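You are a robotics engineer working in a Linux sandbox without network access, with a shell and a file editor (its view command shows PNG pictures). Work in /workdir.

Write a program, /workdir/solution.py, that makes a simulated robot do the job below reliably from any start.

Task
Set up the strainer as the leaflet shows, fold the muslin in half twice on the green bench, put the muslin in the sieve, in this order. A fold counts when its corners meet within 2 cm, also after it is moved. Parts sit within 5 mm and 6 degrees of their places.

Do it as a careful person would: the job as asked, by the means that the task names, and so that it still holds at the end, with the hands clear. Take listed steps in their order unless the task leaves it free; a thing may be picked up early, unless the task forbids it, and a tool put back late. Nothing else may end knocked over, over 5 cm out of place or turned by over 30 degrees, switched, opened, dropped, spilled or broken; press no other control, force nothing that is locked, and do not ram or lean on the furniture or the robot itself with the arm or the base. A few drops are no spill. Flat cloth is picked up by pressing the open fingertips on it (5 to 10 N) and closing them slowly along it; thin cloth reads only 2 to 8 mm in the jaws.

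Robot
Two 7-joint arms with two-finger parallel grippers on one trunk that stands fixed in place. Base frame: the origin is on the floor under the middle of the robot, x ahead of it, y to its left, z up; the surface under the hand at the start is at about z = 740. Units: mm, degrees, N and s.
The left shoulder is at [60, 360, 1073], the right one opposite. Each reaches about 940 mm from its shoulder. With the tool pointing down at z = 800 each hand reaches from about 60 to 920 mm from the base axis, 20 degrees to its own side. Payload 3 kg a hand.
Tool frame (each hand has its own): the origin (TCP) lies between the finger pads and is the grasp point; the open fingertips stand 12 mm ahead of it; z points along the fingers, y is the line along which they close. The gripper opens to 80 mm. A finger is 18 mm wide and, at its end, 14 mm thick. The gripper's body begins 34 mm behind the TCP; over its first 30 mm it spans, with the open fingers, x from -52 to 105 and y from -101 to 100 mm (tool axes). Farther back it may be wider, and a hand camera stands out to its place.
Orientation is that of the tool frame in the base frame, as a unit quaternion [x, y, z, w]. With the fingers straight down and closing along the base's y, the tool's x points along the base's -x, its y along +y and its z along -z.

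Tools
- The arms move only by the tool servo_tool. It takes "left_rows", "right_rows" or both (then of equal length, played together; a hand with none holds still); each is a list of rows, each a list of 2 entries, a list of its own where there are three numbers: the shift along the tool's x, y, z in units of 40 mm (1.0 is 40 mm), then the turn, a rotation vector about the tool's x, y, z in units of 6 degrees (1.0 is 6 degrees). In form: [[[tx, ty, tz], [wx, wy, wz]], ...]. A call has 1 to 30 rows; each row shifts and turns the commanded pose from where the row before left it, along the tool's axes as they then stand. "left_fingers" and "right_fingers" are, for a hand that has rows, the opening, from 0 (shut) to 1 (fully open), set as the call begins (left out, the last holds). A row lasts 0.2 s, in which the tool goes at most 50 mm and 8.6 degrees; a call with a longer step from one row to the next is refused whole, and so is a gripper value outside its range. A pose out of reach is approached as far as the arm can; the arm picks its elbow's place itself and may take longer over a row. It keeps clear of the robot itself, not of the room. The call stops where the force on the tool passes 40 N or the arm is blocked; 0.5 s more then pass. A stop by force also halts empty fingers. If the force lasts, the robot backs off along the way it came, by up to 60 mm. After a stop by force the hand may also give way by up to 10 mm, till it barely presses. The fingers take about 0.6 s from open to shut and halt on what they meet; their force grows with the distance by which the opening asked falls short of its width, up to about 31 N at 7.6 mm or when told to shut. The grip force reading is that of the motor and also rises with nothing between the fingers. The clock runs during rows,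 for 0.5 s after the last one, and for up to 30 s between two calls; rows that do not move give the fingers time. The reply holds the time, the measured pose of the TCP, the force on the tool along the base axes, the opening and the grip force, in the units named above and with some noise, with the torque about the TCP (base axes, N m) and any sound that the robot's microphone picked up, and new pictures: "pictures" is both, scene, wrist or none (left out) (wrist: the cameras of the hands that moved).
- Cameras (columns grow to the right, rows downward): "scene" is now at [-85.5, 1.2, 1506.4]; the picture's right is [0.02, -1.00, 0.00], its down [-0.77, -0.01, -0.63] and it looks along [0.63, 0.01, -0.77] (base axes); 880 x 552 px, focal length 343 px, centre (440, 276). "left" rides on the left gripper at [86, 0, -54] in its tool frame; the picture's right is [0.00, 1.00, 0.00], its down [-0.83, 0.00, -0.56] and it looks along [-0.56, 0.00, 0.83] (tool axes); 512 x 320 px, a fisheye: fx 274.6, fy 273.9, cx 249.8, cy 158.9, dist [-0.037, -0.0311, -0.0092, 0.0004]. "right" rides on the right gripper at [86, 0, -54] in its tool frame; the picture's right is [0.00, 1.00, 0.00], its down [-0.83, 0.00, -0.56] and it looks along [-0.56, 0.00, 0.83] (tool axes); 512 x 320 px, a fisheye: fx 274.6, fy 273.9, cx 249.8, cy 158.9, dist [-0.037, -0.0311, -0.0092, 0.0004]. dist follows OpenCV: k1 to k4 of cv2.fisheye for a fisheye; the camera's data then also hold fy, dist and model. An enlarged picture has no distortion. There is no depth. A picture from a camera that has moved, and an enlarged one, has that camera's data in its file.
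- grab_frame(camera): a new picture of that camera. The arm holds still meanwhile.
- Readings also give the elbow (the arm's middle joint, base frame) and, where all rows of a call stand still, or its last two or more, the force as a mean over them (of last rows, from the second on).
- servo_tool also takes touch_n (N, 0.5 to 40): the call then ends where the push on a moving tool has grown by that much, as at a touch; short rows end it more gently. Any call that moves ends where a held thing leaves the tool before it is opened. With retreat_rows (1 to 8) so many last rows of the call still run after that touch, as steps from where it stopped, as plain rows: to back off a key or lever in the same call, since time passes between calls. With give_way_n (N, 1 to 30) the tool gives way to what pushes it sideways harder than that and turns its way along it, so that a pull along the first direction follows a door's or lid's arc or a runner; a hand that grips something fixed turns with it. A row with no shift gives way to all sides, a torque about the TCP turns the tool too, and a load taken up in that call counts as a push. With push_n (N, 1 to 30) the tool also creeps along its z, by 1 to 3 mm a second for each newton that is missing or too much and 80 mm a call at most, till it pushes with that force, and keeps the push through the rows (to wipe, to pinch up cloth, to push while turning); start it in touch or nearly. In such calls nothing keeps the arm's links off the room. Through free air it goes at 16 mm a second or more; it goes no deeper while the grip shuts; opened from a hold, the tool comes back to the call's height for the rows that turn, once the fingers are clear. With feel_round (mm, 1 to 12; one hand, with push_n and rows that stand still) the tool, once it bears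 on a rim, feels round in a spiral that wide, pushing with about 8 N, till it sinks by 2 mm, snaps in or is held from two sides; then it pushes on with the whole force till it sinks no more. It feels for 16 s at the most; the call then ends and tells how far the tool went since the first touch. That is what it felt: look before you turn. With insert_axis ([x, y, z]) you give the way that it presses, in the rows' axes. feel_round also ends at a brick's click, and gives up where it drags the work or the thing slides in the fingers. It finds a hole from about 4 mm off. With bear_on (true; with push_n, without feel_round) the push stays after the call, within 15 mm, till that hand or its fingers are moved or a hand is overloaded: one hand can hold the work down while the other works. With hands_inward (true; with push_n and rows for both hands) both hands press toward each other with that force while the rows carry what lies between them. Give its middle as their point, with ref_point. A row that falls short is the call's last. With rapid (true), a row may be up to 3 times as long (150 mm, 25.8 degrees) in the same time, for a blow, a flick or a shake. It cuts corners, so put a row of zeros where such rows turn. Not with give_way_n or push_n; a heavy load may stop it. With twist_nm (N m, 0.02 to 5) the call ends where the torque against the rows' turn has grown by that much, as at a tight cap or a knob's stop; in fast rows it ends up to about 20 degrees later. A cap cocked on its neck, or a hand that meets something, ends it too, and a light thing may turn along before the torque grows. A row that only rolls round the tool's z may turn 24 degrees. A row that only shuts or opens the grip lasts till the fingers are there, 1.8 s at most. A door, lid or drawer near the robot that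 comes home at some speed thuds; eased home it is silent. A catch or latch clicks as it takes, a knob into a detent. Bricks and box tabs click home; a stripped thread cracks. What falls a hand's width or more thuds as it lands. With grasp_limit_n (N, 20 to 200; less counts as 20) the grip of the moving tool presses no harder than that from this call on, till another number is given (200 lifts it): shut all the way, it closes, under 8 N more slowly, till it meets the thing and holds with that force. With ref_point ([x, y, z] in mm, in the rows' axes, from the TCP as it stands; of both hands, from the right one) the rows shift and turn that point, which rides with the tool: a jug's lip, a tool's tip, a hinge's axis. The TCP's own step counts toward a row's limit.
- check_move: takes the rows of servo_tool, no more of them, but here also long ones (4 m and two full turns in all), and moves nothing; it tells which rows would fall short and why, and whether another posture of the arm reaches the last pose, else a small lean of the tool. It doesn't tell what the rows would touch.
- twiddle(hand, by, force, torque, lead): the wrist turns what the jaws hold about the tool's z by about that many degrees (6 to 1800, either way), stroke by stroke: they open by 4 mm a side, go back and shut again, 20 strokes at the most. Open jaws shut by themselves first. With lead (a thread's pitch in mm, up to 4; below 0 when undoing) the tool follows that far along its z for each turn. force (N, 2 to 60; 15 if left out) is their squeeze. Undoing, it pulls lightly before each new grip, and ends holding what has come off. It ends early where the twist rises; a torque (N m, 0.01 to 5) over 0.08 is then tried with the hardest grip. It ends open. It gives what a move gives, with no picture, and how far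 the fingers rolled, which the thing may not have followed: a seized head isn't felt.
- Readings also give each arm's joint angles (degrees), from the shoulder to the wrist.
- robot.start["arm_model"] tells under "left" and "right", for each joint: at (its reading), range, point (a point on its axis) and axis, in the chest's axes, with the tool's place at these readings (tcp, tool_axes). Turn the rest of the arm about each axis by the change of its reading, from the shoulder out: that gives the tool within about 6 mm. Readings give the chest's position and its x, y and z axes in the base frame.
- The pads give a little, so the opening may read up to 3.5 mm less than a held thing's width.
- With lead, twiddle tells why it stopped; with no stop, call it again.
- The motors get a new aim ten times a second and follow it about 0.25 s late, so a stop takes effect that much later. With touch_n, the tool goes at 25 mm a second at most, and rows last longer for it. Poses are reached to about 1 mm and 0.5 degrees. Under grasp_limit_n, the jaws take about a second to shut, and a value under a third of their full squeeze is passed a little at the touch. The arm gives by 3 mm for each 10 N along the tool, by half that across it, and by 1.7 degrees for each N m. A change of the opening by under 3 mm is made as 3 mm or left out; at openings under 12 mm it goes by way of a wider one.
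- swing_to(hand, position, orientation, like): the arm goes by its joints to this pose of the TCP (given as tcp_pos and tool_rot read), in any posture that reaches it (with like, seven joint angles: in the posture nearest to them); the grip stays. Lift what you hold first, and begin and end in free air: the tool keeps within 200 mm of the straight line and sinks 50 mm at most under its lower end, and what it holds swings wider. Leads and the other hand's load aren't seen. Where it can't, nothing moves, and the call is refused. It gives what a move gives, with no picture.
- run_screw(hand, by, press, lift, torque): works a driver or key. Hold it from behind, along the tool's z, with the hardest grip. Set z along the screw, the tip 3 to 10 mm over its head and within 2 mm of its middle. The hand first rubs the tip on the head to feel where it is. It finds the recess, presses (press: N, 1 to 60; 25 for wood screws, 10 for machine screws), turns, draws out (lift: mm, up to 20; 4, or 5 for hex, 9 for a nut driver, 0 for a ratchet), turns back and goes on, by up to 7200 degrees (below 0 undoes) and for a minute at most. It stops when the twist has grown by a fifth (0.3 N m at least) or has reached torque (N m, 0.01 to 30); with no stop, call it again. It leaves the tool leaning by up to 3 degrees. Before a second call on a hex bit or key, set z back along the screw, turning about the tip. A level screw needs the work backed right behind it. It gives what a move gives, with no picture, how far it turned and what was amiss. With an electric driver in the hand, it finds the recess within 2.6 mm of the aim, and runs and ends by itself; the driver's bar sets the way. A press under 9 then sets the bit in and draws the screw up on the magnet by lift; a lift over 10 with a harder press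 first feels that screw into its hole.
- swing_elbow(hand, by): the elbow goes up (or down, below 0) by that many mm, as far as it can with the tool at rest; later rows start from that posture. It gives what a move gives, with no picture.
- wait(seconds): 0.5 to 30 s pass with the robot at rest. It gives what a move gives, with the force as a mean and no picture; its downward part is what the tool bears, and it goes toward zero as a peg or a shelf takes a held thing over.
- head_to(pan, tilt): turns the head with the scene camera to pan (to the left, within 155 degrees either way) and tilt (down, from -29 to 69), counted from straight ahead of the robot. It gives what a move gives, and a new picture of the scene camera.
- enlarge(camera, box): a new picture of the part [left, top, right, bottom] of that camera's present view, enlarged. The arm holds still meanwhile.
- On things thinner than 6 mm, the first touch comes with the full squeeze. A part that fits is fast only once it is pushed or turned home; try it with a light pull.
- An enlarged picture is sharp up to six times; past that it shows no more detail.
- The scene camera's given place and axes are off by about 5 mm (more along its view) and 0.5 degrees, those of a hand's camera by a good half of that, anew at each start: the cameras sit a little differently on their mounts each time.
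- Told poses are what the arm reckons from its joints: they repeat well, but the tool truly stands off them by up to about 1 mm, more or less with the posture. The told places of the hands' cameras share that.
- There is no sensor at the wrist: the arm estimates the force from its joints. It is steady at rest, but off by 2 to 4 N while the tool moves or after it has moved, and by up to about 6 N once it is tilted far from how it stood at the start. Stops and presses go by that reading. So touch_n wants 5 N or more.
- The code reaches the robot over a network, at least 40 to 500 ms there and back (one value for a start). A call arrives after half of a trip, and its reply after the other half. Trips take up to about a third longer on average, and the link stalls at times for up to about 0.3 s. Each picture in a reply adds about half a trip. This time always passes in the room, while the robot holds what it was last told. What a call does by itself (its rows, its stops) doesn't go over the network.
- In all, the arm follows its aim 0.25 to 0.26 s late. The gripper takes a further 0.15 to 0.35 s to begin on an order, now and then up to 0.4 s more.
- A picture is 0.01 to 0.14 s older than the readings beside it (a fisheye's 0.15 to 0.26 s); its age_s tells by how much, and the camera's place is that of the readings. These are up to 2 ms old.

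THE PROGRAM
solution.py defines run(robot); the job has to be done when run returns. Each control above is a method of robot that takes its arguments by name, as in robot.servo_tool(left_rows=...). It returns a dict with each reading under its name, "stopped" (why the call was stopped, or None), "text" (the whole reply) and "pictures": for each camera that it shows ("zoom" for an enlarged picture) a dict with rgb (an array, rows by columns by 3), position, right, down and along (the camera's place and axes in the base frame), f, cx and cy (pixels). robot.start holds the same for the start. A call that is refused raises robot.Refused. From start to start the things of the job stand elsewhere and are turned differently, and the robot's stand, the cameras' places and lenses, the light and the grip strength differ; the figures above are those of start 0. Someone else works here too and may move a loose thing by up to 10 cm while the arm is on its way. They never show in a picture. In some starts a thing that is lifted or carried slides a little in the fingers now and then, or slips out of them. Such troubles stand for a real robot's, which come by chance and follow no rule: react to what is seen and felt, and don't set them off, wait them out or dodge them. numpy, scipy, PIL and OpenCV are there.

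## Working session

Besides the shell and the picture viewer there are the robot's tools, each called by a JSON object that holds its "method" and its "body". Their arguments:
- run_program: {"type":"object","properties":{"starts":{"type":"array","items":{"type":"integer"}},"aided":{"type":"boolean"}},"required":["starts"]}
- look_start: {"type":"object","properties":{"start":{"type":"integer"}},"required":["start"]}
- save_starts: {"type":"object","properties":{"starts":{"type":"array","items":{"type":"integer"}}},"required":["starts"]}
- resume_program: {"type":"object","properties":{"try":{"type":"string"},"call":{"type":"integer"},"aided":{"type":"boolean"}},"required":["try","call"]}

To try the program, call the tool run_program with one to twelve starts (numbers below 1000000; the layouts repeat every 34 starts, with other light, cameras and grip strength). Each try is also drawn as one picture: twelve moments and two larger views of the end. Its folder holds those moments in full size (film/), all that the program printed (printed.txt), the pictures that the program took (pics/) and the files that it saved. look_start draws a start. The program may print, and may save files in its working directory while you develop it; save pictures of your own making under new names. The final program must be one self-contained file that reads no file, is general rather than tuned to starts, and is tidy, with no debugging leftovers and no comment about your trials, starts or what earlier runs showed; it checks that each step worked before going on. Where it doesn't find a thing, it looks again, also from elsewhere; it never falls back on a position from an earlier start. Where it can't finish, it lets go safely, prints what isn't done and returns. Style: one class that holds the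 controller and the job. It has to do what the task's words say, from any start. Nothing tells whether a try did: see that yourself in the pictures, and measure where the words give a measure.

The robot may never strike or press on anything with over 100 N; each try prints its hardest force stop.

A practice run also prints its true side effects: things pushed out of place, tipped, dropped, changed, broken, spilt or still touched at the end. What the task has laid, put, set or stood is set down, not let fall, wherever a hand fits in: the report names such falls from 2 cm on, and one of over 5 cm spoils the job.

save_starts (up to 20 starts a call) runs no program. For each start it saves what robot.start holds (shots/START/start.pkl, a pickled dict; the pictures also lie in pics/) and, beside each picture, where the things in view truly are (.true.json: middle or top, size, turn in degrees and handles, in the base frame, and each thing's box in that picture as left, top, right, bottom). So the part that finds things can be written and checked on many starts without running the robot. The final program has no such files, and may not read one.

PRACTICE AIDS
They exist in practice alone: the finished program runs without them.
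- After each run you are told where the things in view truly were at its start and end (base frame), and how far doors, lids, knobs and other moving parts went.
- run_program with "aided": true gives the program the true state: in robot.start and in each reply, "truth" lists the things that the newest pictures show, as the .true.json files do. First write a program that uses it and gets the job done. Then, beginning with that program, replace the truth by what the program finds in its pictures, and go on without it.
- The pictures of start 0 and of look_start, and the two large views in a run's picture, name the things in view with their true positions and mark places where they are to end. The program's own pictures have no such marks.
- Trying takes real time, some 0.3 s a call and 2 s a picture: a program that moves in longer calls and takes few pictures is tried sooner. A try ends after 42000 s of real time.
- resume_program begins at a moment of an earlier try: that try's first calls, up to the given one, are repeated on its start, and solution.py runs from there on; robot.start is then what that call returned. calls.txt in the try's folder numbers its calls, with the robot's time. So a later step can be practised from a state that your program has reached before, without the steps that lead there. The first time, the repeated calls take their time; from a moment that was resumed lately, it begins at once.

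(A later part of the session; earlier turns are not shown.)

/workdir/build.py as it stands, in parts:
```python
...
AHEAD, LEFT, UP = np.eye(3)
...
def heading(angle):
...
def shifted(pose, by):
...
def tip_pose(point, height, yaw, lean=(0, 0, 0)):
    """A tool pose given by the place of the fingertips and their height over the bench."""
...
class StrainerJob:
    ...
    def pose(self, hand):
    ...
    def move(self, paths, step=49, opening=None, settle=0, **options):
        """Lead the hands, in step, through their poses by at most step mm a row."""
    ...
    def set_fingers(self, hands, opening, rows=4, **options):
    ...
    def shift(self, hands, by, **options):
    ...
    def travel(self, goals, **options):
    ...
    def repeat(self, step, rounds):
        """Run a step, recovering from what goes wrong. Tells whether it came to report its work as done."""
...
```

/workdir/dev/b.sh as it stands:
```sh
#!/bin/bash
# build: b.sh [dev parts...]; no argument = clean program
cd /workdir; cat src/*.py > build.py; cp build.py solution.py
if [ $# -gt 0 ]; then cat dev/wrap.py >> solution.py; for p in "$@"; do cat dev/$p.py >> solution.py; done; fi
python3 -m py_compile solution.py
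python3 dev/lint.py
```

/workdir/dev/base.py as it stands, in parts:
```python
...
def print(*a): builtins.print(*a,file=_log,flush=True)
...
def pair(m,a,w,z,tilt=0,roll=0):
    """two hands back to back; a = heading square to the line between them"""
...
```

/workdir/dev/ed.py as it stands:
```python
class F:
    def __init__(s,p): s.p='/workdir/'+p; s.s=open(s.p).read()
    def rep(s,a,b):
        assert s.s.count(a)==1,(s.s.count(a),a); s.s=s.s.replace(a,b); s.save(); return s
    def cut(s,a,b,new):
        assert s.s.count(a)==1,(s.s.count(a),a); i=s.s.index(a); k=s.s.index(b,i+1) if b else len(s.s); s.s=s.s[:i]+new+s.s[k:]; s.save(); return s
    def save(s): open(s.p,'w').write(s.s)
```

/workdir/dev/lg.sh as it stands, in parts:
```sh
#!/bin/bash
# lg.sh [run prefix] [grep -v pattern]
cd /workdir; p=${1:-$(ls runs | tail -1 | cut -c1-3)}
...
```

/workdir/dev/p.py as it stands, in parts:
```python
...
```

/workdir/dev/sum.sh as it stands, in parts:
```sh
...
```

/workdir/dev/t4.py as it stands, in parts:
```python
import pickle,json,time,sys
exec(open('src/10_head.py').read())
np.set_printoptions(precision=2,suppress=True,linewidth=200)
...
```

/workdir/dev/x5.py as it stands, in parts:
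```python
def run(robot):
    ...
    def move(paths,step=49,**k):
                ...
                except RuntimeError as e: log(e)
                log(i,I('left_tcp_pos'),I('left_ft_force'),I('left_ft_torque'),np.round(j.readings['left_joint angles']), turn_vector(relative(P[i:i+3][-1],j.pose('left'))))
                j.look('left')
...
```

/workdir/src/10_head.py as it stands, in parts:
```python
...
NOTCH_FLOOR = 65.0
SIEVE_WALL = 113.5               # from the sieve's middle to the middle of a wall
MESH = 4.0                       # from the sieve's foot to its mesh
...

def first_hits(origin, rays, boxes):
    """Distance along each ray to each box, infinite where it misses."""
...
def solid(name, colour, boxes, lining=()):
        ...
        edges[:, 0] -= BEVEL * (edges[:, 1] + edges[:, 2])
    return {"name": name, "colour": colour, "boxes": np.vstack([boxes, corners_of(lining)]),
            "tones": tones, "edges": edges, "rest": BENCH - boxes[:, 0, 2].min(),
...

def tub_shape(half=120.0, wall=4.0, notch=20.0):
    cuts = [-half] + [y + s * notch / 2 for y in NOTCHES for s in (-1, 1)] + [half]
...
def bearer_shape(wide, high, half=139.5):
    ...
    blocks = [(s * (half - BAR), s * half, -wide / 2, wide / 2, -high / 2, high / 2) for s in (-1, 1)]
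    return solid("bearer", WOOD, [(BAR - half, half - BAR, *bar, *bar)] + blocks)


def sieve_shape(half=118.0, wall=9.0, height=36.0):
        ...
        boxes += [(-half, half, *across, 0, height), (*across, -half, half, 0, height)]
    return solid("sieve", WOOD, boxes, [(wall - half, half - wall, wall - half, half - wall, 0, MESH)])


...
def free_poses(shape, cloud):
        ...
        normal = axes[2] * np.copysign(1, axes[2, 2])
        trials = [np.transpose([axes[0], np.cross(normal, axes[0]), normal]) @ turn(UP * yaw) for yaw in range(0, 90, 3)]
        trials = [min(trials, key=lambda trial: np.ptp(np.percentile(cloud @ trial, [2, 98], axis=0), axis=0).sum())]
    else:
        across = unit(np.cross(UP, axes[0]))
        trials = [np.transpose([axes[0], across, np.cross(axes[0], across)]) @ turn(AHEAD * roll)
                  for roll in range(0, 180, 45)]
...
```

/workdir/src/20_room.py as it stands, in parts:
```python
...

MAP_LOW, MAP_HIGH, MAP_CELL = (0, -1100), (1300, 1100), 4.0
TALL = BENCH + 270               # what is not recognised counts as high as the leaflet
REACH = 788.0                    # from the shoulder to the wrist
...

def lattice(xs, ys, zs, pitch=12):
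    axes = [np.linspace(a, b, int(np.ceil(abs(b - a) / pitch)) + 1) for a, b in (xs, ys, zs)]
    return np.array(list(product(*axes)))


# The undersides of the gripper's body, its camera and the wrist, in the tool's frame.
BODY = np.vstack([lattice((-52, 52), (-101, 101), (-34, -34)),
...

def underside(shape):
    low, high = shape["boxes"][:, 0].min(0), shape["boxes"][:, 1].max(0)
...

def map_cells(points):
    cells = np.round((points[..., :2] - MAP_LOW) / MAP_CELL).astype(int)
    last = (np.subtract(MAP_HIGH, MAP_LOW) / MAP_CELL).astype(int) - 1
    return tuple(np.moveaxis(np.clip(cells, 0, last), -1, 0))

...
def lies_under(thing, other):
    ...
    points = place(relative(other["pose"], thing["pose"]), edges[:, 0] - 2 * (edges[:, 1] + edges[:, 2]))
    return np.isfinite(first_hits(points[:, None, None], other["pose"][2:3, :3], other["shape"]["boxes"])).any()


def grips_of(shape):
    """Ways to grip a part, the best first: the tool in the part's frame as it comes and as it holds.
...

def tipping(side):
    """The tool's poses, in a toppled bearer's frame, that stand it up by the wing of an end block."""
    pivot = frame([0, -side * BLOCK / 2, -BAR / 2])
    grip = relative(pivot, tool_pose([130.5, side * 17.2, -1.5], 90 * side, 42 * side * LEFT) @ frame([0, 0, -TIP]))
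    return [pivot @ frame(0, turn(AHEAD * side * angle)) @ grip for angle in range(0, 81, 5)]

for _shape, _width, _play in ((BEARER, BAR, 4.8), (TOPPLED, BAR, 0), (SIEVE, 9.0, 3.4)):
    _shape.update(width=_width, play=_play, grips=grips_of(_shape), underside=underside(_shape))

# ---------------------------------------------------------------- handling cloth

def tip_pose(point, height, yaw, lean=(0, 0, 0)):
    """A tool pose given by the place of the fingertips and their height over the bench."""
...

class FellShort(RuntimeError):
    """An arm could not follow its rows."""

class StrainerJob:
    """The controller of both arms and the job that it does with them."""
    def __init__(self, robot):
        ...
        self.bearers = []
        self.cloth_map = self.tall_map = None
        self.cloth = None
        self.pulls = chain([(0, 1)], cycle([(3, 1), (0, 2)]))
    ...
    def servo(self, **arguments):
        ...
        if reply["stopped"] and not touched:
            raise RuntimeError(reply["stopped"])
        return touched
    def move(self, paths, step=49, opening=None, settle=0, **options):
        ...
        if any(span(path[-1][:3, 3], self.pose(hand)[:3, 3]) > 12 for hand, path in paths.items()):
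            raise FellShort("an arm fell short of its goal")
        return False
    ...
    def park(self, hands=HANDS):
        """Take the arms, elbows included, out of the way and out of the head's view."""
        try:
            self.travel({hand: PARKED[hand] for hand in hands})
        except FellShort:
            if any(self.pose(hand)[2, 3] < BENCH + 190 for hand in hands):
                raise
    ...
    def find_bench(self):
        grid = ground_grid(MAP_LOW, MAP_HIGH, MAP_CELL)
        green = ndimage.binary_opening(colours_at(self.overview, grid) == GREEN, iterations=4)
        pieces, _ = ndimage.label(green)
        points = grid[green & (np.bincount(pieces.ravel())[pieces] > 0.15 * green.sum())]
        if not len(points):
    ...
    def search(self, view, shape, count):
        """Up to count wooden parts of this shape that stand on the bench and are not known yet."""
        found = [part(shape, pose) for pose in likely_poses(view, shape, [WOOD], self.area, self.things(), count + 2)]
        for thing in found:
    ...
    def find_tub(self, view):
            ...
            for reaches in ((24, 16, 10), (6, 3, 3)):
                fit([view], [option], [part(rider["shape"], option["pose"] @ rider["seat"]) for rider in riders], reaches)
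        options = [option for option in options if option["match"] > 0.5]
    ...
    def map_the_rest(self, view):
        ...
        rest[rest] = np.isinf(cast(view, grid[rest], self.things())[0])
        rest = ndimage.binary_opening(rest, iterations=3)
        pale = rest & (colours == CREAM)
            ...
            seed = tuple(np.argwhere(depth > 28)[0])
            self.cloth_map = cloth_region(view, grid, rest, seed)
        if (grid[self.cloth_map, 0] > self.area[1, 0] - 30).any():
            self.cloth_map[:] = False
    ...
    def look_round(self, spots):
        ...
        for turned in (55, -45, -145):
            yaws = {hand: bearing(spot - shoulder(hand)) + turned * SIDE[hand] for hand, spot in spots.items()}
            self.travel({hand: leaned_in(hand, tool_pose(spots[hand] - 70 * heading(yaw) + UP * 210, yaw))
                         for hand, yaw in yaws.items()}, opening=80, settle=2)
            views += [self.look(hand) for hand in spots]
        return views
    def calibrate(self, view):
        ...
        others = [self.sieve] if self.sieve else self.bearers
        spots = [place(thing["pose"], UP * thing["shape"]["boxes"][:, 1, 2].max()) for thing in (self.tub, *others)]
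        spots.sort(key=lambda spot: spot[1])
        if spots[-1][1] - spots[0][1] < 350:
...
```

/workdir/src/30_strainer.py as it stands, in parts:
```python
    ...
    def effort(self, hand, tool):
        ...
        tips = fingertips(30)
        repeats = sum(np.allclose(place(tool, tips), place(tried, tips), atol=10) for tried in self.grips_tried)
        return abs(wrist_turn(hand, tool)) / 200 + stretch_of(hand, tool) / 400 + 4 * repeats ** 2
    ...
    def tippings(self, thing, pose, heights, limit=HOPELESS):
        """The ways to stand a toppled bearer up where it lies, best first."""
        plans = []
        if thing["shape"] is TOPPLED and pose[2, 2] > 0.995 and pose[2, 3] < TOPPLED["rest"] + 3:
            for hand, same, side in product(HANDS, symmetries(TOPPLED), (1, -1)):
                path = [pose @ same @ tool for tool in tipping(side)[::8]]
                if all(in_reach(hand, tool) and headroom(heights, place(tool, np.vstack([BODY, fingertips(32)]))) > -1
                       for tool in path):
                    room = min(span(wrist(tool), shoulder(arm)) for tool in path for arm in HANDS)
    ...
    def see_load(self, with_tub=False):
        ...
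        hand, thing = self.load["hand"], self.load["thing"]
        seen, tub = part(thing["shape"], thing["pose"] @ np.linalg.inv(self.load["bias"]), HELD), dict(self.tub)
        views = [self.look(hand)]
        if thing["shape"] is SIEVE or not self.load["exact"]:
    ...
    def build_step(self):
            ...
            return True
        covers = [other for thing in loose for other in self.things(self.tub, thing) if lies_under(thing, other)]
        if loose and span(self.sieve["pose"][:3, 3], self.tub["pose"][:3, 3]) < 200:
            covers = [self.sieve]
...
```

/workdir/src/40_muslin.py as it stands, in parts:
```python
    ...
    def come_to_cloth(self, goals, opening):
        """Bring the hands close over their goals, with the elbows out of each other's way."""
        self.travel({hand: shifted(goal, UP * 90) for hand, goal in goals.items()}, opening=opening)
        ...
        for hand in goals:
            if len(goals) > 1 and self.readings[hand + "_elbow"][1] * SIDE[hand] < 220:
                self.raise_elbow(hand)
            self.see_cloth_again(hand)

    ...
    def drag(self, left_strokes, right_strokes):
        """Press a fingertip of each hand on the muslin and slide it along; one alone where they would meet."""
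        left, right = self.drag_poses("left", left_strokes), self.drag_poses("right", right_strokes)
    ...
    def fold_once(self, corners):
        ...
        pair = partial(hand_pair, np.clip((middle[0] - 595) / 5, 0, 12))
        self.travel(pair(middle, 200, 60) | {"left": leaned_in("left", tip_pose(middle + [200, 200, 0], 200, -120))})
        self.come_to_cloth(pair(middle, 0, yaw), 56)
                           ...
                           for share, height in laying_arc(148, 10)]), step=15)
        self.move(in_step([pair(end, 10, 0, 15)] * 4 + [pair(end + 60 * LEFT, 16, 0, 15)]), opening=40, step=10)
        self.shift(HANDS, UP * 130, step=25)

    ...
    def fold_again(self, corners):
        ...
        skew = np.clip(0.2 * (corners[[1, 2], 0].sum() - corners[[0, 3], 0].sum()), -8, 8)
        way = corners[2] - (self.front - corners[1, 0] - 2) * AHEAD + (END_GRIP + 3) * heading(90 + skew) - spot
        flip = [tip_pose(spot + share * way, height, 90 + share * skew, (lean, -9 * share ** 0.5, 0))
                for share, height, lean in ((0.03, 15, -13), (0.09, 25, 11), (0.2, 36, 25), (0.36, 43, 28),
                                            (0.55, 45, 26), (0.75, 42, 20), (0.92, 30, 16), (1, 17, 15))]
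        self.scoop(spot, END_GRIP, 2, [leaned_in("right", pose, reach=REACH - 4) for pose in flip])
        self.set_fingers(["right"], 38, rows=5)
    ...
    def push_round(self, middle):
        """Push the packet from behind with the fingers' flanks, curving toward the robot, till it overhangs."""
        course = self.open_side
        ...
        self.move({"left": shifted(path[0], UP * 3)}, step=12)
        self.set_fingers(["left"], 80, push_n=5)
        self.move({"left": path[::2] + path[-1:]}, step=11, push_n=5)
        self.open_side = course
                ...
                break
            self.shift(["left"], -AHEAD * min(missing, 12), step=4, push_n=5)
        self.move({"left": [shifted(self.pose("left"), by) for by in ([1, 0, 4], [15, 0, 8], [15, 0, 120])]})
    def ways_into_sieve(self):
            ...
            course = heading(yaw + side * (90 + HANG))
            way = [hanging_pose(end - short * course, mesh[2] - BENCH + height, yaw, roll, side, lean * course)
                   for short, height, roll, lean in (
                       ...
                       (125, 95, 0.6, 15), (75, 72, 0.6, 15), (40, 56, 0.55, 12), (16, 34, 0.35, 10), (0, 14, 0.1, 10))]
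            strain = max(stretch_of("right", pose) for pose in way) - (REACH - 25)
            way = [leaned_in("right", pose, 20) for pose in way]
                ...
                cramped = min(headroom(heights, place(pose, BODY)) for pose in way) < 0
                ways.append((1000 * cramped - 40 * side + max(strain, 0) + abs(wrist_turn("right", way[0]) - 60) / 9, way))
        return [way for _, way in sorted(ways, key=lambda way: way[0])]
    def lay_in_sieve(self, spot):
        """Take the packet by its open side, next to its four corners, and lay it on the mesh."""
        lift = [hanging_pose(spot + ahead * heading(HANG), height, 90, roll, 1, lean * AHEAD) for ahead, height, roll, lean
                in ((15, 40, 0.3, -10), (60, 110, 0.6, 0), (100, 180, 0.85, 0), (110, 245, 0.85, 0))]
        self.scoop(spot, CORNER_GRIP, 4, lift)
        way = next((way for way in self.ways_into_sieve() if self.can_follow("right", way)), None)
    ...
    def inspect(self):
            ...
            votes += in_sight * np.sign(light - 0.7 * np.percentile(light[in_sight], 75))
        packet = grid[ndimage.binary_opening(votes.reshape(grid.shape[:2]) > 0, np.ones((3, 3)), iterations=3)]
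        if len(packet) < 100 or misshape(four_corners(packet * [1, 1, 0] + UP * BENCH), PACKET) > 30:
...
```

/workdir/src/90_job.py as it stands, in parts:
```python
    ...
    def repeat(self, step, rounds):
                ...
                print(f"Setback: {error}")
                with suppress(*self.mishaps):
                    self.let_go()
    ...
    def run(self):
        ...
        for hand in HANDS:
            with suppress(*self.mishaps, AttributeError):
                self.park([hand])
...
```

```bash
cd /workdir; cat > dev/x6.py <<'E'
def run(robot):
    j=restore(robot)
    I=lambda k: np.round(j.readings[k]).astype(int).tolist()
    try:
        for lean,step,push,mode in ((14,4.5,4,''),(14,13,4,'pause'),(14,7,4,'pause'),(14,7,4,'hover'),(0,13,4,'pause')):
            out=[]
            for mid in ((595,37),(645,30),(560,60),(545,100),(590,45),(500,60),(545,40),(620,35),(700,-30),(600,20)):
                middle=np.array([*mid,0.]); course=-90
                def pp(b):
                    l=lean*abs(heading(course)[1]); return tip_pose(middle-b*heading(course),.4+l/8,course,l*heading(course))
                path=[pp(110),pp(110),pp(100),pp(100),pp(90),pp(90)]
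                for k in range(24):
                    path.append(pp(81)); course-=2.5; middle=middle+5*heading(course)
                j.travel({'left':shifted(path[0],UP*20)},opening=80)
                j.move({'left':shifted(path[0],UP*3)},step=12)
                j.set_fingers(['left'],80,push_n=push)
                P=path[::2]
                try:
                    if mode=='hover':
                        dz=j.pose('left')[2,3]-P[0][2,3]+.5
                        j.move({'left':[shifted(p,UP*dz) for p in P]},step=step)
                    else: j.move({'left':np.repeat(P,2,0) if mode else P},step=step,push_n=push)
                    out.append((round(j.pose('left')[2,3]-path[-1][2,3],1),I('left_ft_force')[2]))
                except RuntimeError as e: out.append(str(e)[11:17])
                j.shift(['left'],UP*20)
            log('RES',lean,step,push,mode,out)
    except Exception: log(*[l for l in traceback.format_exc().splitlines() if "^" not in l][-3:])
    finally: dump(j)
E
dev/b.sh st x6
```

```text
(no output)
```

{"method": "resume_program", "body": {"try": "104_start232", "call": 309}}

```text
start 232: the program ran to its end; ended at 1275 s after 270 calls; force stops 16, the hardest at 40 N; side effects: none; picture: runs/106_start232/film.png
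truly, at the start (base frame, mm): straining tub middle [748.0, -579.0, 777.0], turned -145.0 degrees; wooden bearer middle [394.0, 197.0, 759.0], turned 86.0 degrees; wooden bearer middle [400.0, -101.0, 759.0], turned 100.0 degrees; wooden bearer middle [416.0, -430.0, 759.0], turned 91.0 degrees; sieve middle [618.0, 165.0, 758.0], turned -174.0 degrees; muslin middle [617.0, -147.0, 750.0], its own corners [[467.0, -52.0, 741.0], [524.0, -286.0, 741.0], [734.0, -243.0, 741.0], [709.0, 2.0, 741.0]], 57% lying open; green bench top [720.0, -150.0, 740.0], turned -90.0 degrees; sieve top [618.0, 165.0, 744.0], turned -174.0 degrees
truly, at the end (base frame, mm): straining tub middle [747.0, -579.0, 777.0], turned -144.0 degrees; wooden bearer middle [702.0, -518.0, 814.0], turned 36.0 degrees; wooden bearer middle [790.0, -641.0, 814.0], turned 36.0 degrees; wooden bearer middle [746.0, -580.0, 814.0], turned 36.0 degrees; sieve middle [747.0, -579.0, 841.0], turned 35.0 degrees; muslin middle [779.0, -578.0, 831.0], its own corners [[882.0, -593.0, 828.0], [883.0, -597.0, 828.0], [882.0, -599.0, 829.0], [873.0, -602.0, 831.0]], 27% lying open; green bench top [720.0, -150.0, 740.0], turned -90.0 degrees; sieve top [747.0, -579.0, 827.0], turned -145.0 degrees; leaflet middle [881.0, -162.0, 873.0], turned -95.0 degrees
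```

```bash
cd /workdir; grep -v STOP runs/106*/log.txt | sed 's/np.float64//g; s/[()]//g' | cut -c1-200
```

```text
RES 14 4.5 4  [0.1, 6, 0.2, 5, 0.4, 4, -0.0, 6, 0.2, 6, 0.4, 2, 0.1, 7, -0.0, 2, 0.1, 3, 0.3, 6]
RES 14 13 4 pause ['row 28', 'row 16', 'row 11', 'row 25', 'row 12', 'row 10', -0.1, 6, 'row 13', 0.1, 8, 0.2, 6]
RES 14 7 4 pause [0.3, 6, 'row 17', 0.2, 6, 0.3, 6, 0.3, 4, 0.1, 6, 0.1, 5, 0.2, 6, 0.3, 6, 0.2, 5]
RES 14 7 4 hover [0.2, 6, 0.2, 7, 2.1, 1, 0.4, 5, 0.1, 3, 0.4, 0, 0.1, 5, 0.3, 2, 0.3, 6, 0.1, 2]
RES 0 13 4 pause ['row 10', 'row 5 ', 'row 10', 'row 7 ', 'row 12', 'row 6 ', 'row 8 ', -0.1, 4, -0.2, 4, 'row 10']
```

```bash
cd /workdir; python3 - <<'E'
exec(open('/workdir/dev/ed.py').read())
f=F('src/40_muslin.py')
f.rep('''self.set_fingers(["left"], 80, push_n=5)''','''self.set_fingers(["left"], 80, push_n=4)''')
f.rep("step=11, push_n=5","step=4.5, push_n=4")
f.rep("step=4, push_n=5","step=4, push_n=4")
E
dev/b.sh full; rm -f runs/09[6-9]*/rec.pkl runs/10[0-6]*/rec.pkl
```

```text
(no output)
```

{"method": "run_program", "body": {"starts": [234,235,236,238,239,263]}}

```text
start 234: the program ran to its end; ended at 470 s after 263 calls; force stops 0; side effects: none; picture: runs/107_start234/film.png
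truly, at the start (base frame, mm): straining tub middle [750.0, -444.0, 777.0], turned 67.0 degrees; wooden bearer middle [490.0, 388.0, 759.0], turned 94.0 degrees; wooden bearer middle [485.0, -57.0, 759.0], turned 84.0 degrees; wooden bearer middle [535.0, -425.0, 759.0], turned -85.0 degrees; sieve middle [736.0, 372.0, 758.0], turned 11.0 degrees; muslin middle [667.0, -47.0, 750.0], its own corners [[517.0, 48.0, 741.0], [574.0, -187.0, 741.0], [784.0, -144.0, 741.0], [759.0, 102.0, 741.0]], 57% lying open; green bench top [770.0, -50.0, 740.0], turned -90.0 degrees; sieve top [736.0, 372.0, 744.0], turned 11.0 degrees
truly, at the end (base frame, mm): straining tub middle [748.0, -445.0, 777.0], turned 67.0 degrees; wooden bearer middle [679.0, -414.0, 814.0], turned 67.0 degrees; wooden bearer middle [817.0, -475.0, 814.0], turned 67.0 degrees; wooden bearer middle [749.0, -445.0, 814.0], turned 67.0 degrees; sieve middle [749.0, -445.0, 841.0], turned -23.0 degrees; muslin middle [755.0, -468.0, 831.0], its own corners [[773.0, -570.0, 830.0], [779.0, -570.0, 829.0], [777.0, -570.0, 829.0], [777.0, -570.0, 828.0]], 28% lying open; green bench top [770.0, -50.0, 740.0], turned -90.0 degrees; sieve top [749.0, -445.0, 827.0], turned 67.0 degrees

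start 235: the program ran to its end; ended at 514 s after 291 calls; force stops 0; side effects: none; picture: runs/107_start235/film.png
truly, at the start (base frame, mm): straining tub middle [678.0, -408.0, 777.0], turned -95.0 degrees; wooden bearer middle [539.0, 244.0, 759.0], turned -73.0 degrees; wooden bearer middle [456.0, -1.0, 759.0], turned -87.0 degrees; wooden bearer middle [491.0, -351.0, 759.0], turned 78.0 degrees; sieve middle [730.0, 261.0, 758.0], turned -93.0 degrees; muslin middle [667.0, -47.0, 750.0], its own corners [[517.0, 48.0, 741.0], [574.0, -187.0, 741.0], [784.0, -144.0, 741.0], [759.0, 102.0, 741.0]], 57% lying open; green bench top [770.0, -50.0, 740.0], turned -90.0 degrees; sieve top [730.0, 261.0, 744.0], turned -93.0 degrees
truly, at the end (base frame, mm): straining tub middle [679.0, -408.0, 777.0], turned -95.0 degrees; wooden bearer middle [678.0, -408.0, 814.0], turned -95.0 degrees; wooden bearer middle [753.0, -416.0, 814.0], turned -95.0 degrees; wooden bearer middle [604.0, -402.0, 814.0], turned 85.0 degrees; sieve middle [679.0, -409.0, 841.0], turned -95.0 degrees; muslin middle [696.0, -431.0, 832.0], its own corners [[747.0, -515.0, 831.0], [752.0, -517.0, 829.0], [754.0, -518.0, 828.0], [750.0, -518.0, 828.0]], 27% lying open; green bench top [770.0, -50.0, 740.0], turned -90.0 degrees; sieve top [679.0, -409.0, 827.0], turned -95.0 degrees

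start 236: the program ran to its end; ended at 518 s after 261 calls; force stops 1, the hardest at 40 N; side effects: none; picture: runs/107_start236/film.png
truly, at the start (base frame, mm): straining tub middle [589.0, -337.0, 777.0], turned 25.0 degrees; wooden bearer middle [483.0, 405.0, 759.0], turned 86.0 degrees; wooden bearer middle [437.0, -20.0, 759.0], turned -90.0 degrees; wooden bearer middle [395.0, -244.0, 759.0], turned -87.0 degrees; sieve middle [744.0, 307.0, 758.0], turned 4.0 degrees; muslin middle [617.0, 3.0, 750.0], its own corners [[467.0, 98.0, 741.0], [524.0, -136.0, 741.0], [734.0, -93.0, 741.0], [709.0, 152.0, 741.0]], 57% lying open; green bench top [720.0, 0.0, 740.0], turned -90.0 degrees; sieve top [744.0, 307.0, 744.0], turned 4.0 degrees; leaflet middle [903.0, -98.0, 873.0], turned -98.0 degrees
truly, at the end (base frame, mm): straining tub middle [590.0, -337.0, 777.0], turned 25.0 degrees; wooden bearer middle [589.0, -338.0, 814.0], turned 25.0 degrees; wooden bearer middle [621.0, -406.0, 814.0], turned -155.0 degrees; wooden bearer middle [559.0, -269.0, 814.0], turned 25.0 degrees; sieve middle [591.0, -338.0, 841.0], turned -65.0 degrees; muslin middle [579.0, -357.0, 831.0], its own corners [[529.0, -447.0, 830.0], [531.0, -448.0, 830.0], [530.0, -450.0, 829.0], [529.0, -450.0, 828.0]], 28% lying open; green bench top [720.0, 0.0, 740.0], turned -90.0 degrees; sieve top [591.0, -338.0, 827.0], turned 25.0 degrees

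start 238: the program ran to its end; ended at 505 s after 253 calls; force stops 0; side effects: none; picture: runs/107_start238/film.png
truly, at the start (base frame, mm): straining tub middle [554.0, -413.0, 777.0], turned 18.0 degrees; wooden bearer middle [400.0, 215.0, 759.0], turned -91.0 degrees; wooden bearer middle [350.0, -52.0, 759.0], turned -86.0 degrees; wooden bearer middle [363.0, -492.0, 759.0], turned 87.0 degrees; sieve middle [610.0, 241.0, 758.0], turned -105.0 degrees; muslin middle [567.0, -97.0, 750.0], its own corners [[417.0, -2.0, 741.0], [474.0, -237.0, 741.0], [684.0, -194.0, 741.0], [659.0, 52.0, 741.0]], 57% lying open; green bench top [670.0, -100.0, 740.0], turned -90.0 degrees; sieve top [610.0, 241.0, 744.0], turned -105.0 degrees
truly, at the end (base frame, mm): straining tub middle [555.0, -412.0, 777.0], turned 18.0 degrees; wooden bearer middle [555.0, -412.0, 814.0], turned -162.0 degrees; wooden bearer middle [578.0, -483.0, 814.0], turned -162.0 degrees; wooden bearer middle [533.0, -340.0, 814.0], turned 18.0 degrees; sieve middle [557.0, -413.0, 841.0], turned -162.0 degrees; muslin middle [542.0, -432.0, 831.0], its own corners [[478.0, -514.0, 830.0], [483.0, -513.0, 830.0], [482.0, -520.0, 829.0], [482.0, -515.0, 828.0]], 27% lying open; green bench top [670.0, -100.0, 740.0], turned -90.0 degrees; sieve top [557.0, -413.0, 827.0], turned 18.0 degrees

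start 239: the program ran to its end; ended at 510 s after 258 calls; force stops 0; side effects: none; picture: runs/107_start239/film.png
truly, at the start (base frame, mm): straining tub middle [766.0, -485.0, 777.0], turned -72.0 degrees; wooden bearer middle [467.0, 253.0, 759.0], turned -91.0 degrees; wooden bearer middle [476.0, -67.0, 759.0], turned -88.0 degrees; wooden bearer middle [516.0, -384.0, 759.0], turned -90.0 degrees; sieve middle [691.0, 249.0, 758.0], turned 43.0 degrees; muslin middle [678.0, -108.0, 740.0], its own corners [[482.0, 24.0, 741.0], [545.0, -293.0, 741.0], [863.0, -237.0, 741.0], [800.0, 80.0, 741.0]], 100% lying open; green bench top [770.0, -100.0, 740.0], turned -90.0 degrees; sieve top [691.0, 249.0, 744.0], turned 43.0 degrees
truly, at the end (base frame, mm): straining tub middle [768.0, -485.0, 777.0], turned -71.0 degrees; wooden bearer middle [839.0, -461.0, 814.0], turned -71.0 degrees; wooden bearer middle [697.0, -509.0, 814.0], turned 109.0 degrees; wooden bearer middle [769.0, -485.0, 814.0], turned -71.0 degrees; sieve middle [769.0, -485.0, 841.0], turned 18.0 degrees; muslin middle [754.0, -502.0, 831.0], its own corners [[693.0, -586.0, 830.0], [696.0, -589.0, 829.0], [694.0, -588.0, 829.0], [694.0, -589.0, 828.0]], 27% lying open; green bench top [770.0, -100.0, 740.0], turned -90.0 degrees; sieve top [769.0, -485.0, 827.0], turned -72.0 degrees

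start 263: the program ran to its end; ended at 460 s after 255 calls; force stops 0; side effects: none; picture: runs/107_start263/film.png
truly, at the start (base frame, mm): straining tub middle [541.0, -351.0, 777.0], turned 166.0 degrees; wooden bearer middle [310.0, 322.0, 759.0], turned -90.0 degrees; wooden bearer middle [316.0, -5.0, 759.0], turned -99.0 degrees; wooden bearer middle [329.0, -376.0, 759.0], turned -83.0 degrees; sieve middle [570.0, 354.0, 758.0], turned -76.0 degrees; muslin middle [530.0, -12.0, 741.0], its own corners [[343.0, 101.0, 771.0], [413.0, -206.0, 741.0], [725.0, -125.0, 741.0], [637.0, 185.0, 741.0]], 100% lying open; green bench top [620.0, 0.0, 740.0], turned -90.0 degrees; sieve top [570.0, 354.0, 744.0], turned -76.0 degrees; leaflet middle [850.0, 61.0, 873.0], turned -87.0 degrees
truly, at the end (base frame, mm): straining tub middle [541.0, -351.0, 777.0], turned 166.0 degrees; wooden bearer middle [541.0, -351.0, 814.0], turned 166.0 degrees; wooden bearer middle [522.0, -424.0, 814.0], turned 166.0 degrees; wooden bearer middle [559.0, -278.0, 814.0], turned -14.0 degrees; sieve middle [541.0, -352.0, 841.0], turned 166.0 degrees; muslin middle [516.0, -359.0, 831.0], its own corners [[422.0, -402.0, 830.0], [424.0, -403.0, 830.0], [421.0, -403.0, 829.0], [422.0, -402.0, 828.0]], 27% lying open; green bench top [620.0, 0.0, 740.0], turned -90.0 degrees; sieve top [541.0, -352.0, 827.0], turned 166.0 degrees
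```

```bash
cd /workdir; dev/sum.sh
```

```text
== runs/107_start234
[198 321s] cloth a0.48 m14 s9 
[218 367s] cloth a0.24 m15 s12 
[234 404s] cloth a0.26 m7 s9 
== runs/107_start235
[81 122s] hunt [ 505. -357.  844.]
[87 134s]   found [ 504.2 -358.1  759. ] [73.4  0.  -0. ] m0.96
[226 366s] cloth a0.48 m14 s9 
[246 412s] cloth a0.24 m13 s10 
[262 449s] cloth a0.26 m8 s8 
== runs/107_start236
[102 168s] PRINT Setback: the sieve is not where it was seen
[105 174s] hunt [744. 307. 740.]
[111 189s]   found [ 557.7 -270.3  814.1] [24.8  0.   0. ] m0.97
[186 334s] cloth a0.49 m12 s6 
[206 382s] cloth a0.24 m15 s12 
[212 395s] PRINT Setback: stopped in row 16 (left hand): the force on the tool passed its limit at 40 N (the readings are from after the stop)
[216 402s] cloth a0.24 m12 s9 
[232 442s] cloth a0.26 m7 s7 
[232 442s]   overhang 30
== runs/107_start238
[69 116s] EXTRA right hand out of reach, approached as far as the arm can row 2 (row 2: the arm would meet the robot's body; short by 24.0 mm and 0.0 
[69 117s] PRINT Setback: an arm fell short of its goal
[187 339s] cloth a0.49 m13 s8 
[207 386s] cloth a0.24 m14 s12 
[223 429s] cloth a0.26 m6 s8 
[223 429s]   overhang 31
== runs/107_start239
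[155 268s]   jaws [3.5, 2.3]
[155 268s] PRINT Setback: the muslin is not in the jaws as it should be
[192 351s] cloth a0.48 m15 s8 
[212 399s] cloth a0.24 m15 s11 
[228 437s] cloth a0.25 m8 s9 
== runs/107_start263
[158 266s]   raise elbow right [ 30.  31.  21. 128. -27.  24.  78.]
[159 266s] EXTRA right hand out of reach, approached as far as the arm can row 1
[173 303s] cloth a0.49 m11 s10 
[201 351s] cloth a0.24 m13 s13 
[217 391s] cloth a0.26 m6 s9 
```

```bash
cd /workdir; rm -rf dev/src_bak2; cp -r src dev/src_bak4; python3 - <<'E'
exec(open('/workdir/dev/ed.py').read())
r=F('src/20_room.py'); h=F('src/10_head.py')
r.cut('class FellShort','class StrainerJob','')
r.rep('raise FellShort(','raise RuntimeError(')
r.rep('''        except FellShort:
            if any(self.pose(hand)[2, 3] < BENCH + 190 for hand in hands):''','''        except RuntimeError:
            if self.readings["stopped"] or any(self.pose(hand)[2, 3] < BENCH + 190 for hand in hands):''')
r.rep('''"""Take the arms, elbows included, out of the way and out of the head's view."""''','''"""Take the arms out of the way and out of the head's view; by their joints where rows fall short."""''')
r.cut('def lattice','# The undersides','')
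r.cut('def underside','def map_cells','')
r.cut('def grips_of','def tipping','')
r.cut('for _shape, _width','# ---------------------------------------------------------------- handling cloth','')
r.rep('''        self.cloth_map = self.tall_map = None
''','''        self.cloth_map = self.tall_map = np.zeros(MAP.shape[:2], bool)
''')
r.rep('''TALL = BENCH''','''MAP = ground_grid(MAP_LOW, MAP_HIGH, MAP_CELL)
TALL = BENCH''')
r.rep('''    last = (np.subtract(MAP_HIGH, MAP_LOW) / MAP_CELL).astype(int) - 1
    return tuple(np.moveaxis(np.clip(cells, 0, last), -1, 0))''','''    return tuple(np.moveaxis(np.clip(cells, 0, np.subtract(MAP.shape[:2], 1)), -1, 0))''')
r.rep('''        grid = ground_grid(MAP_LOW, MAP_HIGH, MAP_CELL)
        green = ndimage.binary_opening(colours_at(self.overview, grid) == GREEN, iterations=4)''','''        green = ndimage.binary_opening(colours_at(self.overview, MAP) == GREEN, iterations=4)''')
r.rep("points = grid[green &","points = MAP[green &")
r.cut('''        grid = ground_grid(MAP_LOW, MAP_HIGH, MAP_CELL)
        colours = colours_at(view, grid)''','''        rest = ndimage.binary_opening(rest, iterations=3)''','''        colours = colours_at(view, MAP)
        rest = ((MAP[..., :2] > self.area[0] + 10) & (MAP[..., :2] < self.area[1] - 10)).all(2)
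        rest &= (colours != GREEN) & (colours != UNSEEN)
        rest[rest] = np.isinf(cast(view, MAP[rest], self.things())[0])
''')
r.rep("cloth_region(view, grid, rest, seed)","cloth_region(view, MAP, rest, seed)")
r.rep("(grid[self.cloth_map, 0]","(MAP[self.cloth_map, 0]")
r.rep("MAP_LOW, MAP_HIGH, MAP_CELL = (0, -1100), (1300, 1100), 4.0\nMAP = ground_grid(MAP_LOW, MAP_HIGH, MAP_CELL)","MAP_CELL = 4.0\nMAP = ground_grid((0, -1100), (1300, 1100), MAP_CELL)")
r.rep("(points[..., :2] - MAP_LOW)","(points - MAP[0, 0])[..., :2]")
for n in ('src/30_strainer.py','src/40_muslin.py'): F(n).rep("ground_grid(MAP_LOW, MAP_HIGH, MAP_CELL)","MAP")
h.rep('''def first_hits(''','''def lattice(xs, ys, zs, pitch=12):
    axes = [np.linspace(a, b, int(np.ceil(abs(b - a) / pitch)) + 1) for a, b in (xs, ys, zs)]
    return np.array(list(product(*axes)))


def first_hits(''')
h.cut('''    return {"name": name''','def tub_shape','''    low, high = boxes[:, 0].min(0), boxes[:, 1].max(0)
    return {"name": name, "colour": colour, "boxes": np.vstack([boxes, corners_of(lining)]),
            "tones": tones, "edges": edges, "rest": BENCH - low[2], "period": 90,
            "underside": lattice((low[0], high[0]), (low[1], high[1]), (low[2], low[2]))}


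def cheapest(plans, limit=np.inf):
    return sorted((plan for plan in plans if plan["cost"] < limit), key=lambda plan: plan["cost"])


def grips_at(spots, rolls):
    """Ways to grip a part, the best first: the tool in the part's frame as it comes and as it holds.

    Jaws that come rolled, to keep clear of something, turn the part square to them as they shut.
    Only grips marked exact are good for fitting the part.
    """
    grips = []
    for (spot, cost, exact), (roll, rise) in product(spots, rolls):
        back = frame([0, 0, -rise])
        grips.append({"come": tool_pose(spot, 0, (0, roll, 0)) @ back, "hold": tool_pose(spot) @ back,
                      "cost": cost + abs(roll) / 8 + rise / 8, "exact": exact, "roll": roll})
    return cheapest(grips)


''')
h.rep('''    return solid("bearer", WOOD, [(BAR - half, half - BAR, *bar, *bar)] + blocks)
''','''    standing = high > wide
    spots = [((-x, 0, 0), abs(x - 62) / 40, standing and x in (62, 75))
             for x in (62, 75, 30, 0, 100, -40, -80)]
    spots += [((x, 0, 14 if standing else 0), 4, False) for x in (-130, 130)]
    if standing:
        rolls = [(0, 0), (0, 4), (12, 4), (-12, 4), (18, 4), (-18, 4), (24, 6), (-24, 6)]
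    else:
        rolls = [(0, 6), (12, 10), (-12, 10)]
    return dict(solid("bearer", WOOD, [(BAR - half, half - BAR, *bar, *bar)] + blocks),
                period=180, width=BAR, play=4.8 if standing else 0, grips=grips_at(spots, rolls))
''')
h.rep('''    return solid("sieve", WOOD, boxes, [(wall - half, half - wall, wall - half, half - wall, 0, MESH)])
''','''    mesh = (wall - half, half - wall, wall - half, half - wall, 0, MESH)
    spots = [((x, s * (half - wall / 2), 21), abs(x) / 15, x == 0) for x in (0, 50, -50) for s in (1, -1)]
    return dict(solid("sieve", WOOD, boxes, [mesh]), width=wall, play=3.4, grips=grips_at(spots, [(0, 0)]))
''')
h.cut("SIEVE_WALL = ","MESH = ","")
F('src/90_job.py').rep("suppress(*self.mishaps, AttributeError)","suppress(*self.mishaps)")
m=F('src/40_muslin.py')
m.rep('''            if len(goals) > 1 and self.readings[hand + "_elbow"][1] * SIDE[hand] < 220:
                self.raise_elbow(hand)
''','')
m.rep("Bring the hands close over their goals, with the elbows out of each other's way.","Bring the hands close over their goals and look once more.")
E
dev/b.sh; python3 dev/lint.py solution.py u; cat dev/src_bak4/*.py > /tmp/old.py; python3 - <<'E'
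import sys; sys.path[:0]=['/tmp','/workdir']
import old,solution as new,numpy as np
for n in ('BEARER','TOPPLED','SIEVE'):
    a,b=getattr(old,n),getattr(new,n)
    print(n,[k for k in a if k!='grips' and not np.array_equal(a[k],b[k])],all(np.array_equal(g[k],h[k]) for g,h in zip(a['grips'],b['grips']) for k in g),len(a['grips'])==len(b['grips']))
p=np.random.rand(99,3)*3000-1200; print(np.array_equal(old.map_cells(p),new.map_cells(p)))
E
grep -n "map_cells(" src/* | cut -c1-170; awk 'length>110 {print FILENAME":"FNR": "length}' src/*
```

```text
unused members []
unused globals ['run']
unused locals fit {'mount'}
BEARER [] True True
TOPPLED [] True True
SIEVE [] True True
True
src/20_room.py:28:def map_cells(points):
src/20_room.py:35:    return (points[:, 2] - heights[map_cells(points)]).min()
src/20_room.py:364:            cv2.circle(heights, np.int32(map_cells(shoulder(hand))[::-1]), int(100 / MAP_CELL), TALL, -1)
src/20_room.py:369:                cv2.fillConvexPoly(layer, cv2.convexHull(np.int32(map_cells(corners)[::-1]).T.copy()),
src/30_strainer.py:56:                            + 20 * self.tall_map[map_cells(place(tool, BODY))].mean() ** 0.3)
src/30_strainer.py:157:        if ndimage.binary_dilation(self.cloth_map, iterations=6)[map_cells(foot)].any():
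src/10_head.py:437: 121
src/10_head.py:438: 117
src/20_room.py:107: 112
src/20_room.py:113: 116
src/20_room.py:385: 118
src/20_room.py:401: 122
src/20_room.py:498: 111
src/20_room.py:507: 116
src/30_strainer.py:13: 112
src/30_strainer.py:34: 118
src/30_strainer.py:181: 112
src/30_strainer.py:286: 113
src/40_muslin.py:82: 111
src/40_muslin.py:112: 117
src/40_muslin.py:124: 112
src/40_muslin.py:173: 112
src/40_muslin.py:182: 112
src/40_muslin.py:213: 111
src/40_muslin.py:216: 120
src/40_muslin.py:221: 123
src/40_muslin.py:226: 123
src/40_muslin.py:275: 111
src/90_job.py:33: 117
```

```bash
cd /workdir; python3 - <<'E'
exec(open('/workdir/dev/ed.py').read())
h=F('src/10_head.py')
h.cut("        trials = [np.transpose([axes[0], np.cross(normal","    else:\n        across = unit","""        plane = np.transpose([axes[0], np.cross(normal, axes[0]), normal])
        trials = [min((plane @ turn(UP * yaw) for yaw in range(0, 90, 3)),
                      key=lambda trial: np.ptp(np.percentile(cloud @ trial, [2, 98], axis=0), axis=0).sum())]
""")
r=F('src/20_room.py')
r.rep('''    return np.isfinite(first_hits(points[:, None, None], other["pose"][2:3, :3], other["shape"]["boxes"])).any()''','''    upward = other["pose"][2:3, :3]
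    return np.isfinite(first_hits(points[:, None, None], upward, other["shape"]["boxes"])).any()''')
r.rep('''    grip = relative(pivot, tool_pose([130.5, side * 17.2, -1.5], 90 * side, 42 * side * LEFT) @ frame([0, 0, -TIP]))''','''    tips = tool_pose([130.5, side * 17.2, -1.5], 90 * side, 42 * side * LEFT)
    grip = relative(pivot, tips @ frame([0, 0, -TIP]))''')
r.rep('''        found = [part(shape, pose) for pose in likely_poses(view, shape, [WOOD], self.area, self.things(), count + 2)]''','''        poses = likely_poses(view, shape, [WOOD], self.area, self.things(), count + 2)
        found = [part(shape, pose) for pose in poses]''')
r.rep('''                fit([view], [option], [part(rider["shape"], option["pose"] @ rider["seat"]) for rider in riders], reaches)''','''                seated = [part(rider["shape"], option["pose"] @ rider["seat"]) for rider in riders]
                fit([view], [option], seated, reaches)''')
r.cut('''            yaws = {hand: bearing(spot''','''            views += [self.look(hand) for hand in spots]''','''            goals = {}
            for hand, spot in spots.items():
                yaw = bearing(spot - shoulder(hand)) + turned * SIDE[hand]
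                goals[hand] = leaned_in(hand, tool_pose(spot - 70 * heading(yaw) + UP * 210, yaw))
            self.travel(goals, opening=80, settle=2)
''')
r.rep('''.max()) for thing in (self.tub, *others)]''','''.max())
                 for thing in (self.tub, *others)]''')
s=F('src/30_strainer.py')
s.rep('''        repeats = sum(np.allclose(place(tool, tips), place(tried, tips), atol=10) for tried in self.grips_tried)''','''        repeats = sum(np.allclose(place(tool, tips), place(old, tips), atol=10) for old in self.grips_tried)''')
s.rep('''        plans = []
        if thing["shape"] is TOPPLED''','''        plans, points = [], np.vstack([BODY, fingertips(32)])
        if thing["shape"] is TOPPLED''')
s.rep('''place(tool, np.vstack([BODY, fingertips(32)]))) > -1
                       for tool in path):''','''place(tool, points)) > -1 for tool in path):''')
s.rep('''        seen, tub = part(thing["shape"], thing["pose"] @ np.linalg.inv(self.load["bias"]), HELD), dict(self.tub)
''','''        seen = part(thing["shape"], thing["pose"] @ np.linalg.inv(self.load["bias"]), HELD)
        tub = dict(self.tub)
''')
s.rep('''self.things(self.tub, thing) if lies_under''','''self.things(self.tub, thing)
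                  if lies_under''')
m=F('src/40_muslin.py')
m.rep("Press a fingertip of each hand on the muslin and slide it along; one alone where they would meet.","Press a fingertip of each hand on the muslin and slide it; one alone where they would meet.")
m.rep('''        self.travel(pair(middle, 200, 60) | {"left": leaned_in("left", tip_pose(middle + [200, 200, 0], 200, -120))})''','''        self.travel({"left": leaned_in("left", tip_pose(middle + [200, 200, 0], 200, -120)),
                     "right": pair(middle, 200, 60)["right"]})''')
m.rep('''        self.move(in_step([pair(end, 10, 0, 15)] * 4 + [pair(end + 60 * LEFT, 16, 0, 15)]), opening=40, step=10)''','''        self.move(in_step([pair(end, 10, 0, 15)] * 4 + [pair(end + 60 * LEFT, 16, 0, 15)]),
                  opening=40, step=10)''')
m.rep('''        way = corners[2] - (self.front - corners[1, 0] - 2) * AHEAD + (END_GRIP + 3) * heading(90 + skew) - spot''','''        hem = self.front - corners[1, 0] - 2
        way = corners[2] - hem * AHEAD + (END_GRIP + 3) * heading(90 + skew) - spot''')
m.rep("Push the packet from behind with the fingers' flanks, curving toward the robot, till it overhangs.","Push the packet with the fingers' flanks, curving toward the robot, till it overhangs.")
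m.cut('''            way = [hanging_pose(end - short''','''            strain =''','''            way = [hanging_pose(end - short * course, mesh[2] - BENCH + above, yaw, roll, side, lean * course)
                   for short, above, roll, lean in LAYING_IN]
''')
m.rep('''                ways.append((1000 * cramped - 40 * side + max(strain, 0) + abs(wrist_turn("right", way[0]) - 60) / 9, way))''','''                twist = abs(wrist_turn("right", way[0]) - 60)
                ways.append((1000 * cramped - 40 * side + max(strain, 0) + twist / 9, way))''')
m.cut('''                for share, height, lean in ((0.03''','''        self.scoop(spot, END_GRIP''','''                for share, height, lean in FOLDING_OVER]
''')
m.cut('''        lift = [hanging_pose(''','''        self.scoop(spot, CORNER_GRIP''','''        lift = [hanging_pose(spot + ahead * heading(HANG), height, 90, roll, 1, lean * AHEAD)
                for ahead, height, roll, lean in LIFTING_OFF]
''')
m.rep('''        packet = grid[ndimage.binary_opening(votes.reshape(grid.shape[:2]) > 0, np.ones((3, 3)), iterations=3)]''','''        pale = votes.reshape(grid.shape[:2]) > 0
        packet = grid[ndimage.binary_opening(pale, np.ones((3, 3)), iterations=3)]''')
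r.rep('''def tip_pose(''','''# Stations of the hand in the second fold: share of the way, height, forward lean.
FOLDING_OVER = ((0.03, 15, -13), (0.09, 25, 11), (0.2, 36, 25), (0.36, 43, 28),
                (0.55, 45, 26), (0.75, 42, 20), (0.92, 30, 16), (1, 17, 15))
# Stations of the hand with the packet: distance from where it lies, height, share of HANG, forward lean.
LIFTING_OFF = ((15, 40, 0.3, -10), (60, 110, 0.6, 0), (100, 180, 0.85, 0), (110, 245, 0.85, 0))
LAYING_IN = ((275, 235, 0.8, 0), (270, 210, 0.8, 0), (235, 168, 0.7, 5), (185, 130, 0.65, 10),
             (125, 95, 0.6, 15), (75, 72, 0.6, 15), (40, 56, 0.55, 12), (16, 34, 0.35, 10), (0, 14, 0.1, 10))


def tip_pose(''')
E
awk 'length>110 {print FILENAME":"FNR": "length}' src/*; dev/b.sh full; rm -f runs/107*/rec.pkl
```

```text
src/90_job.py:33: 117
```

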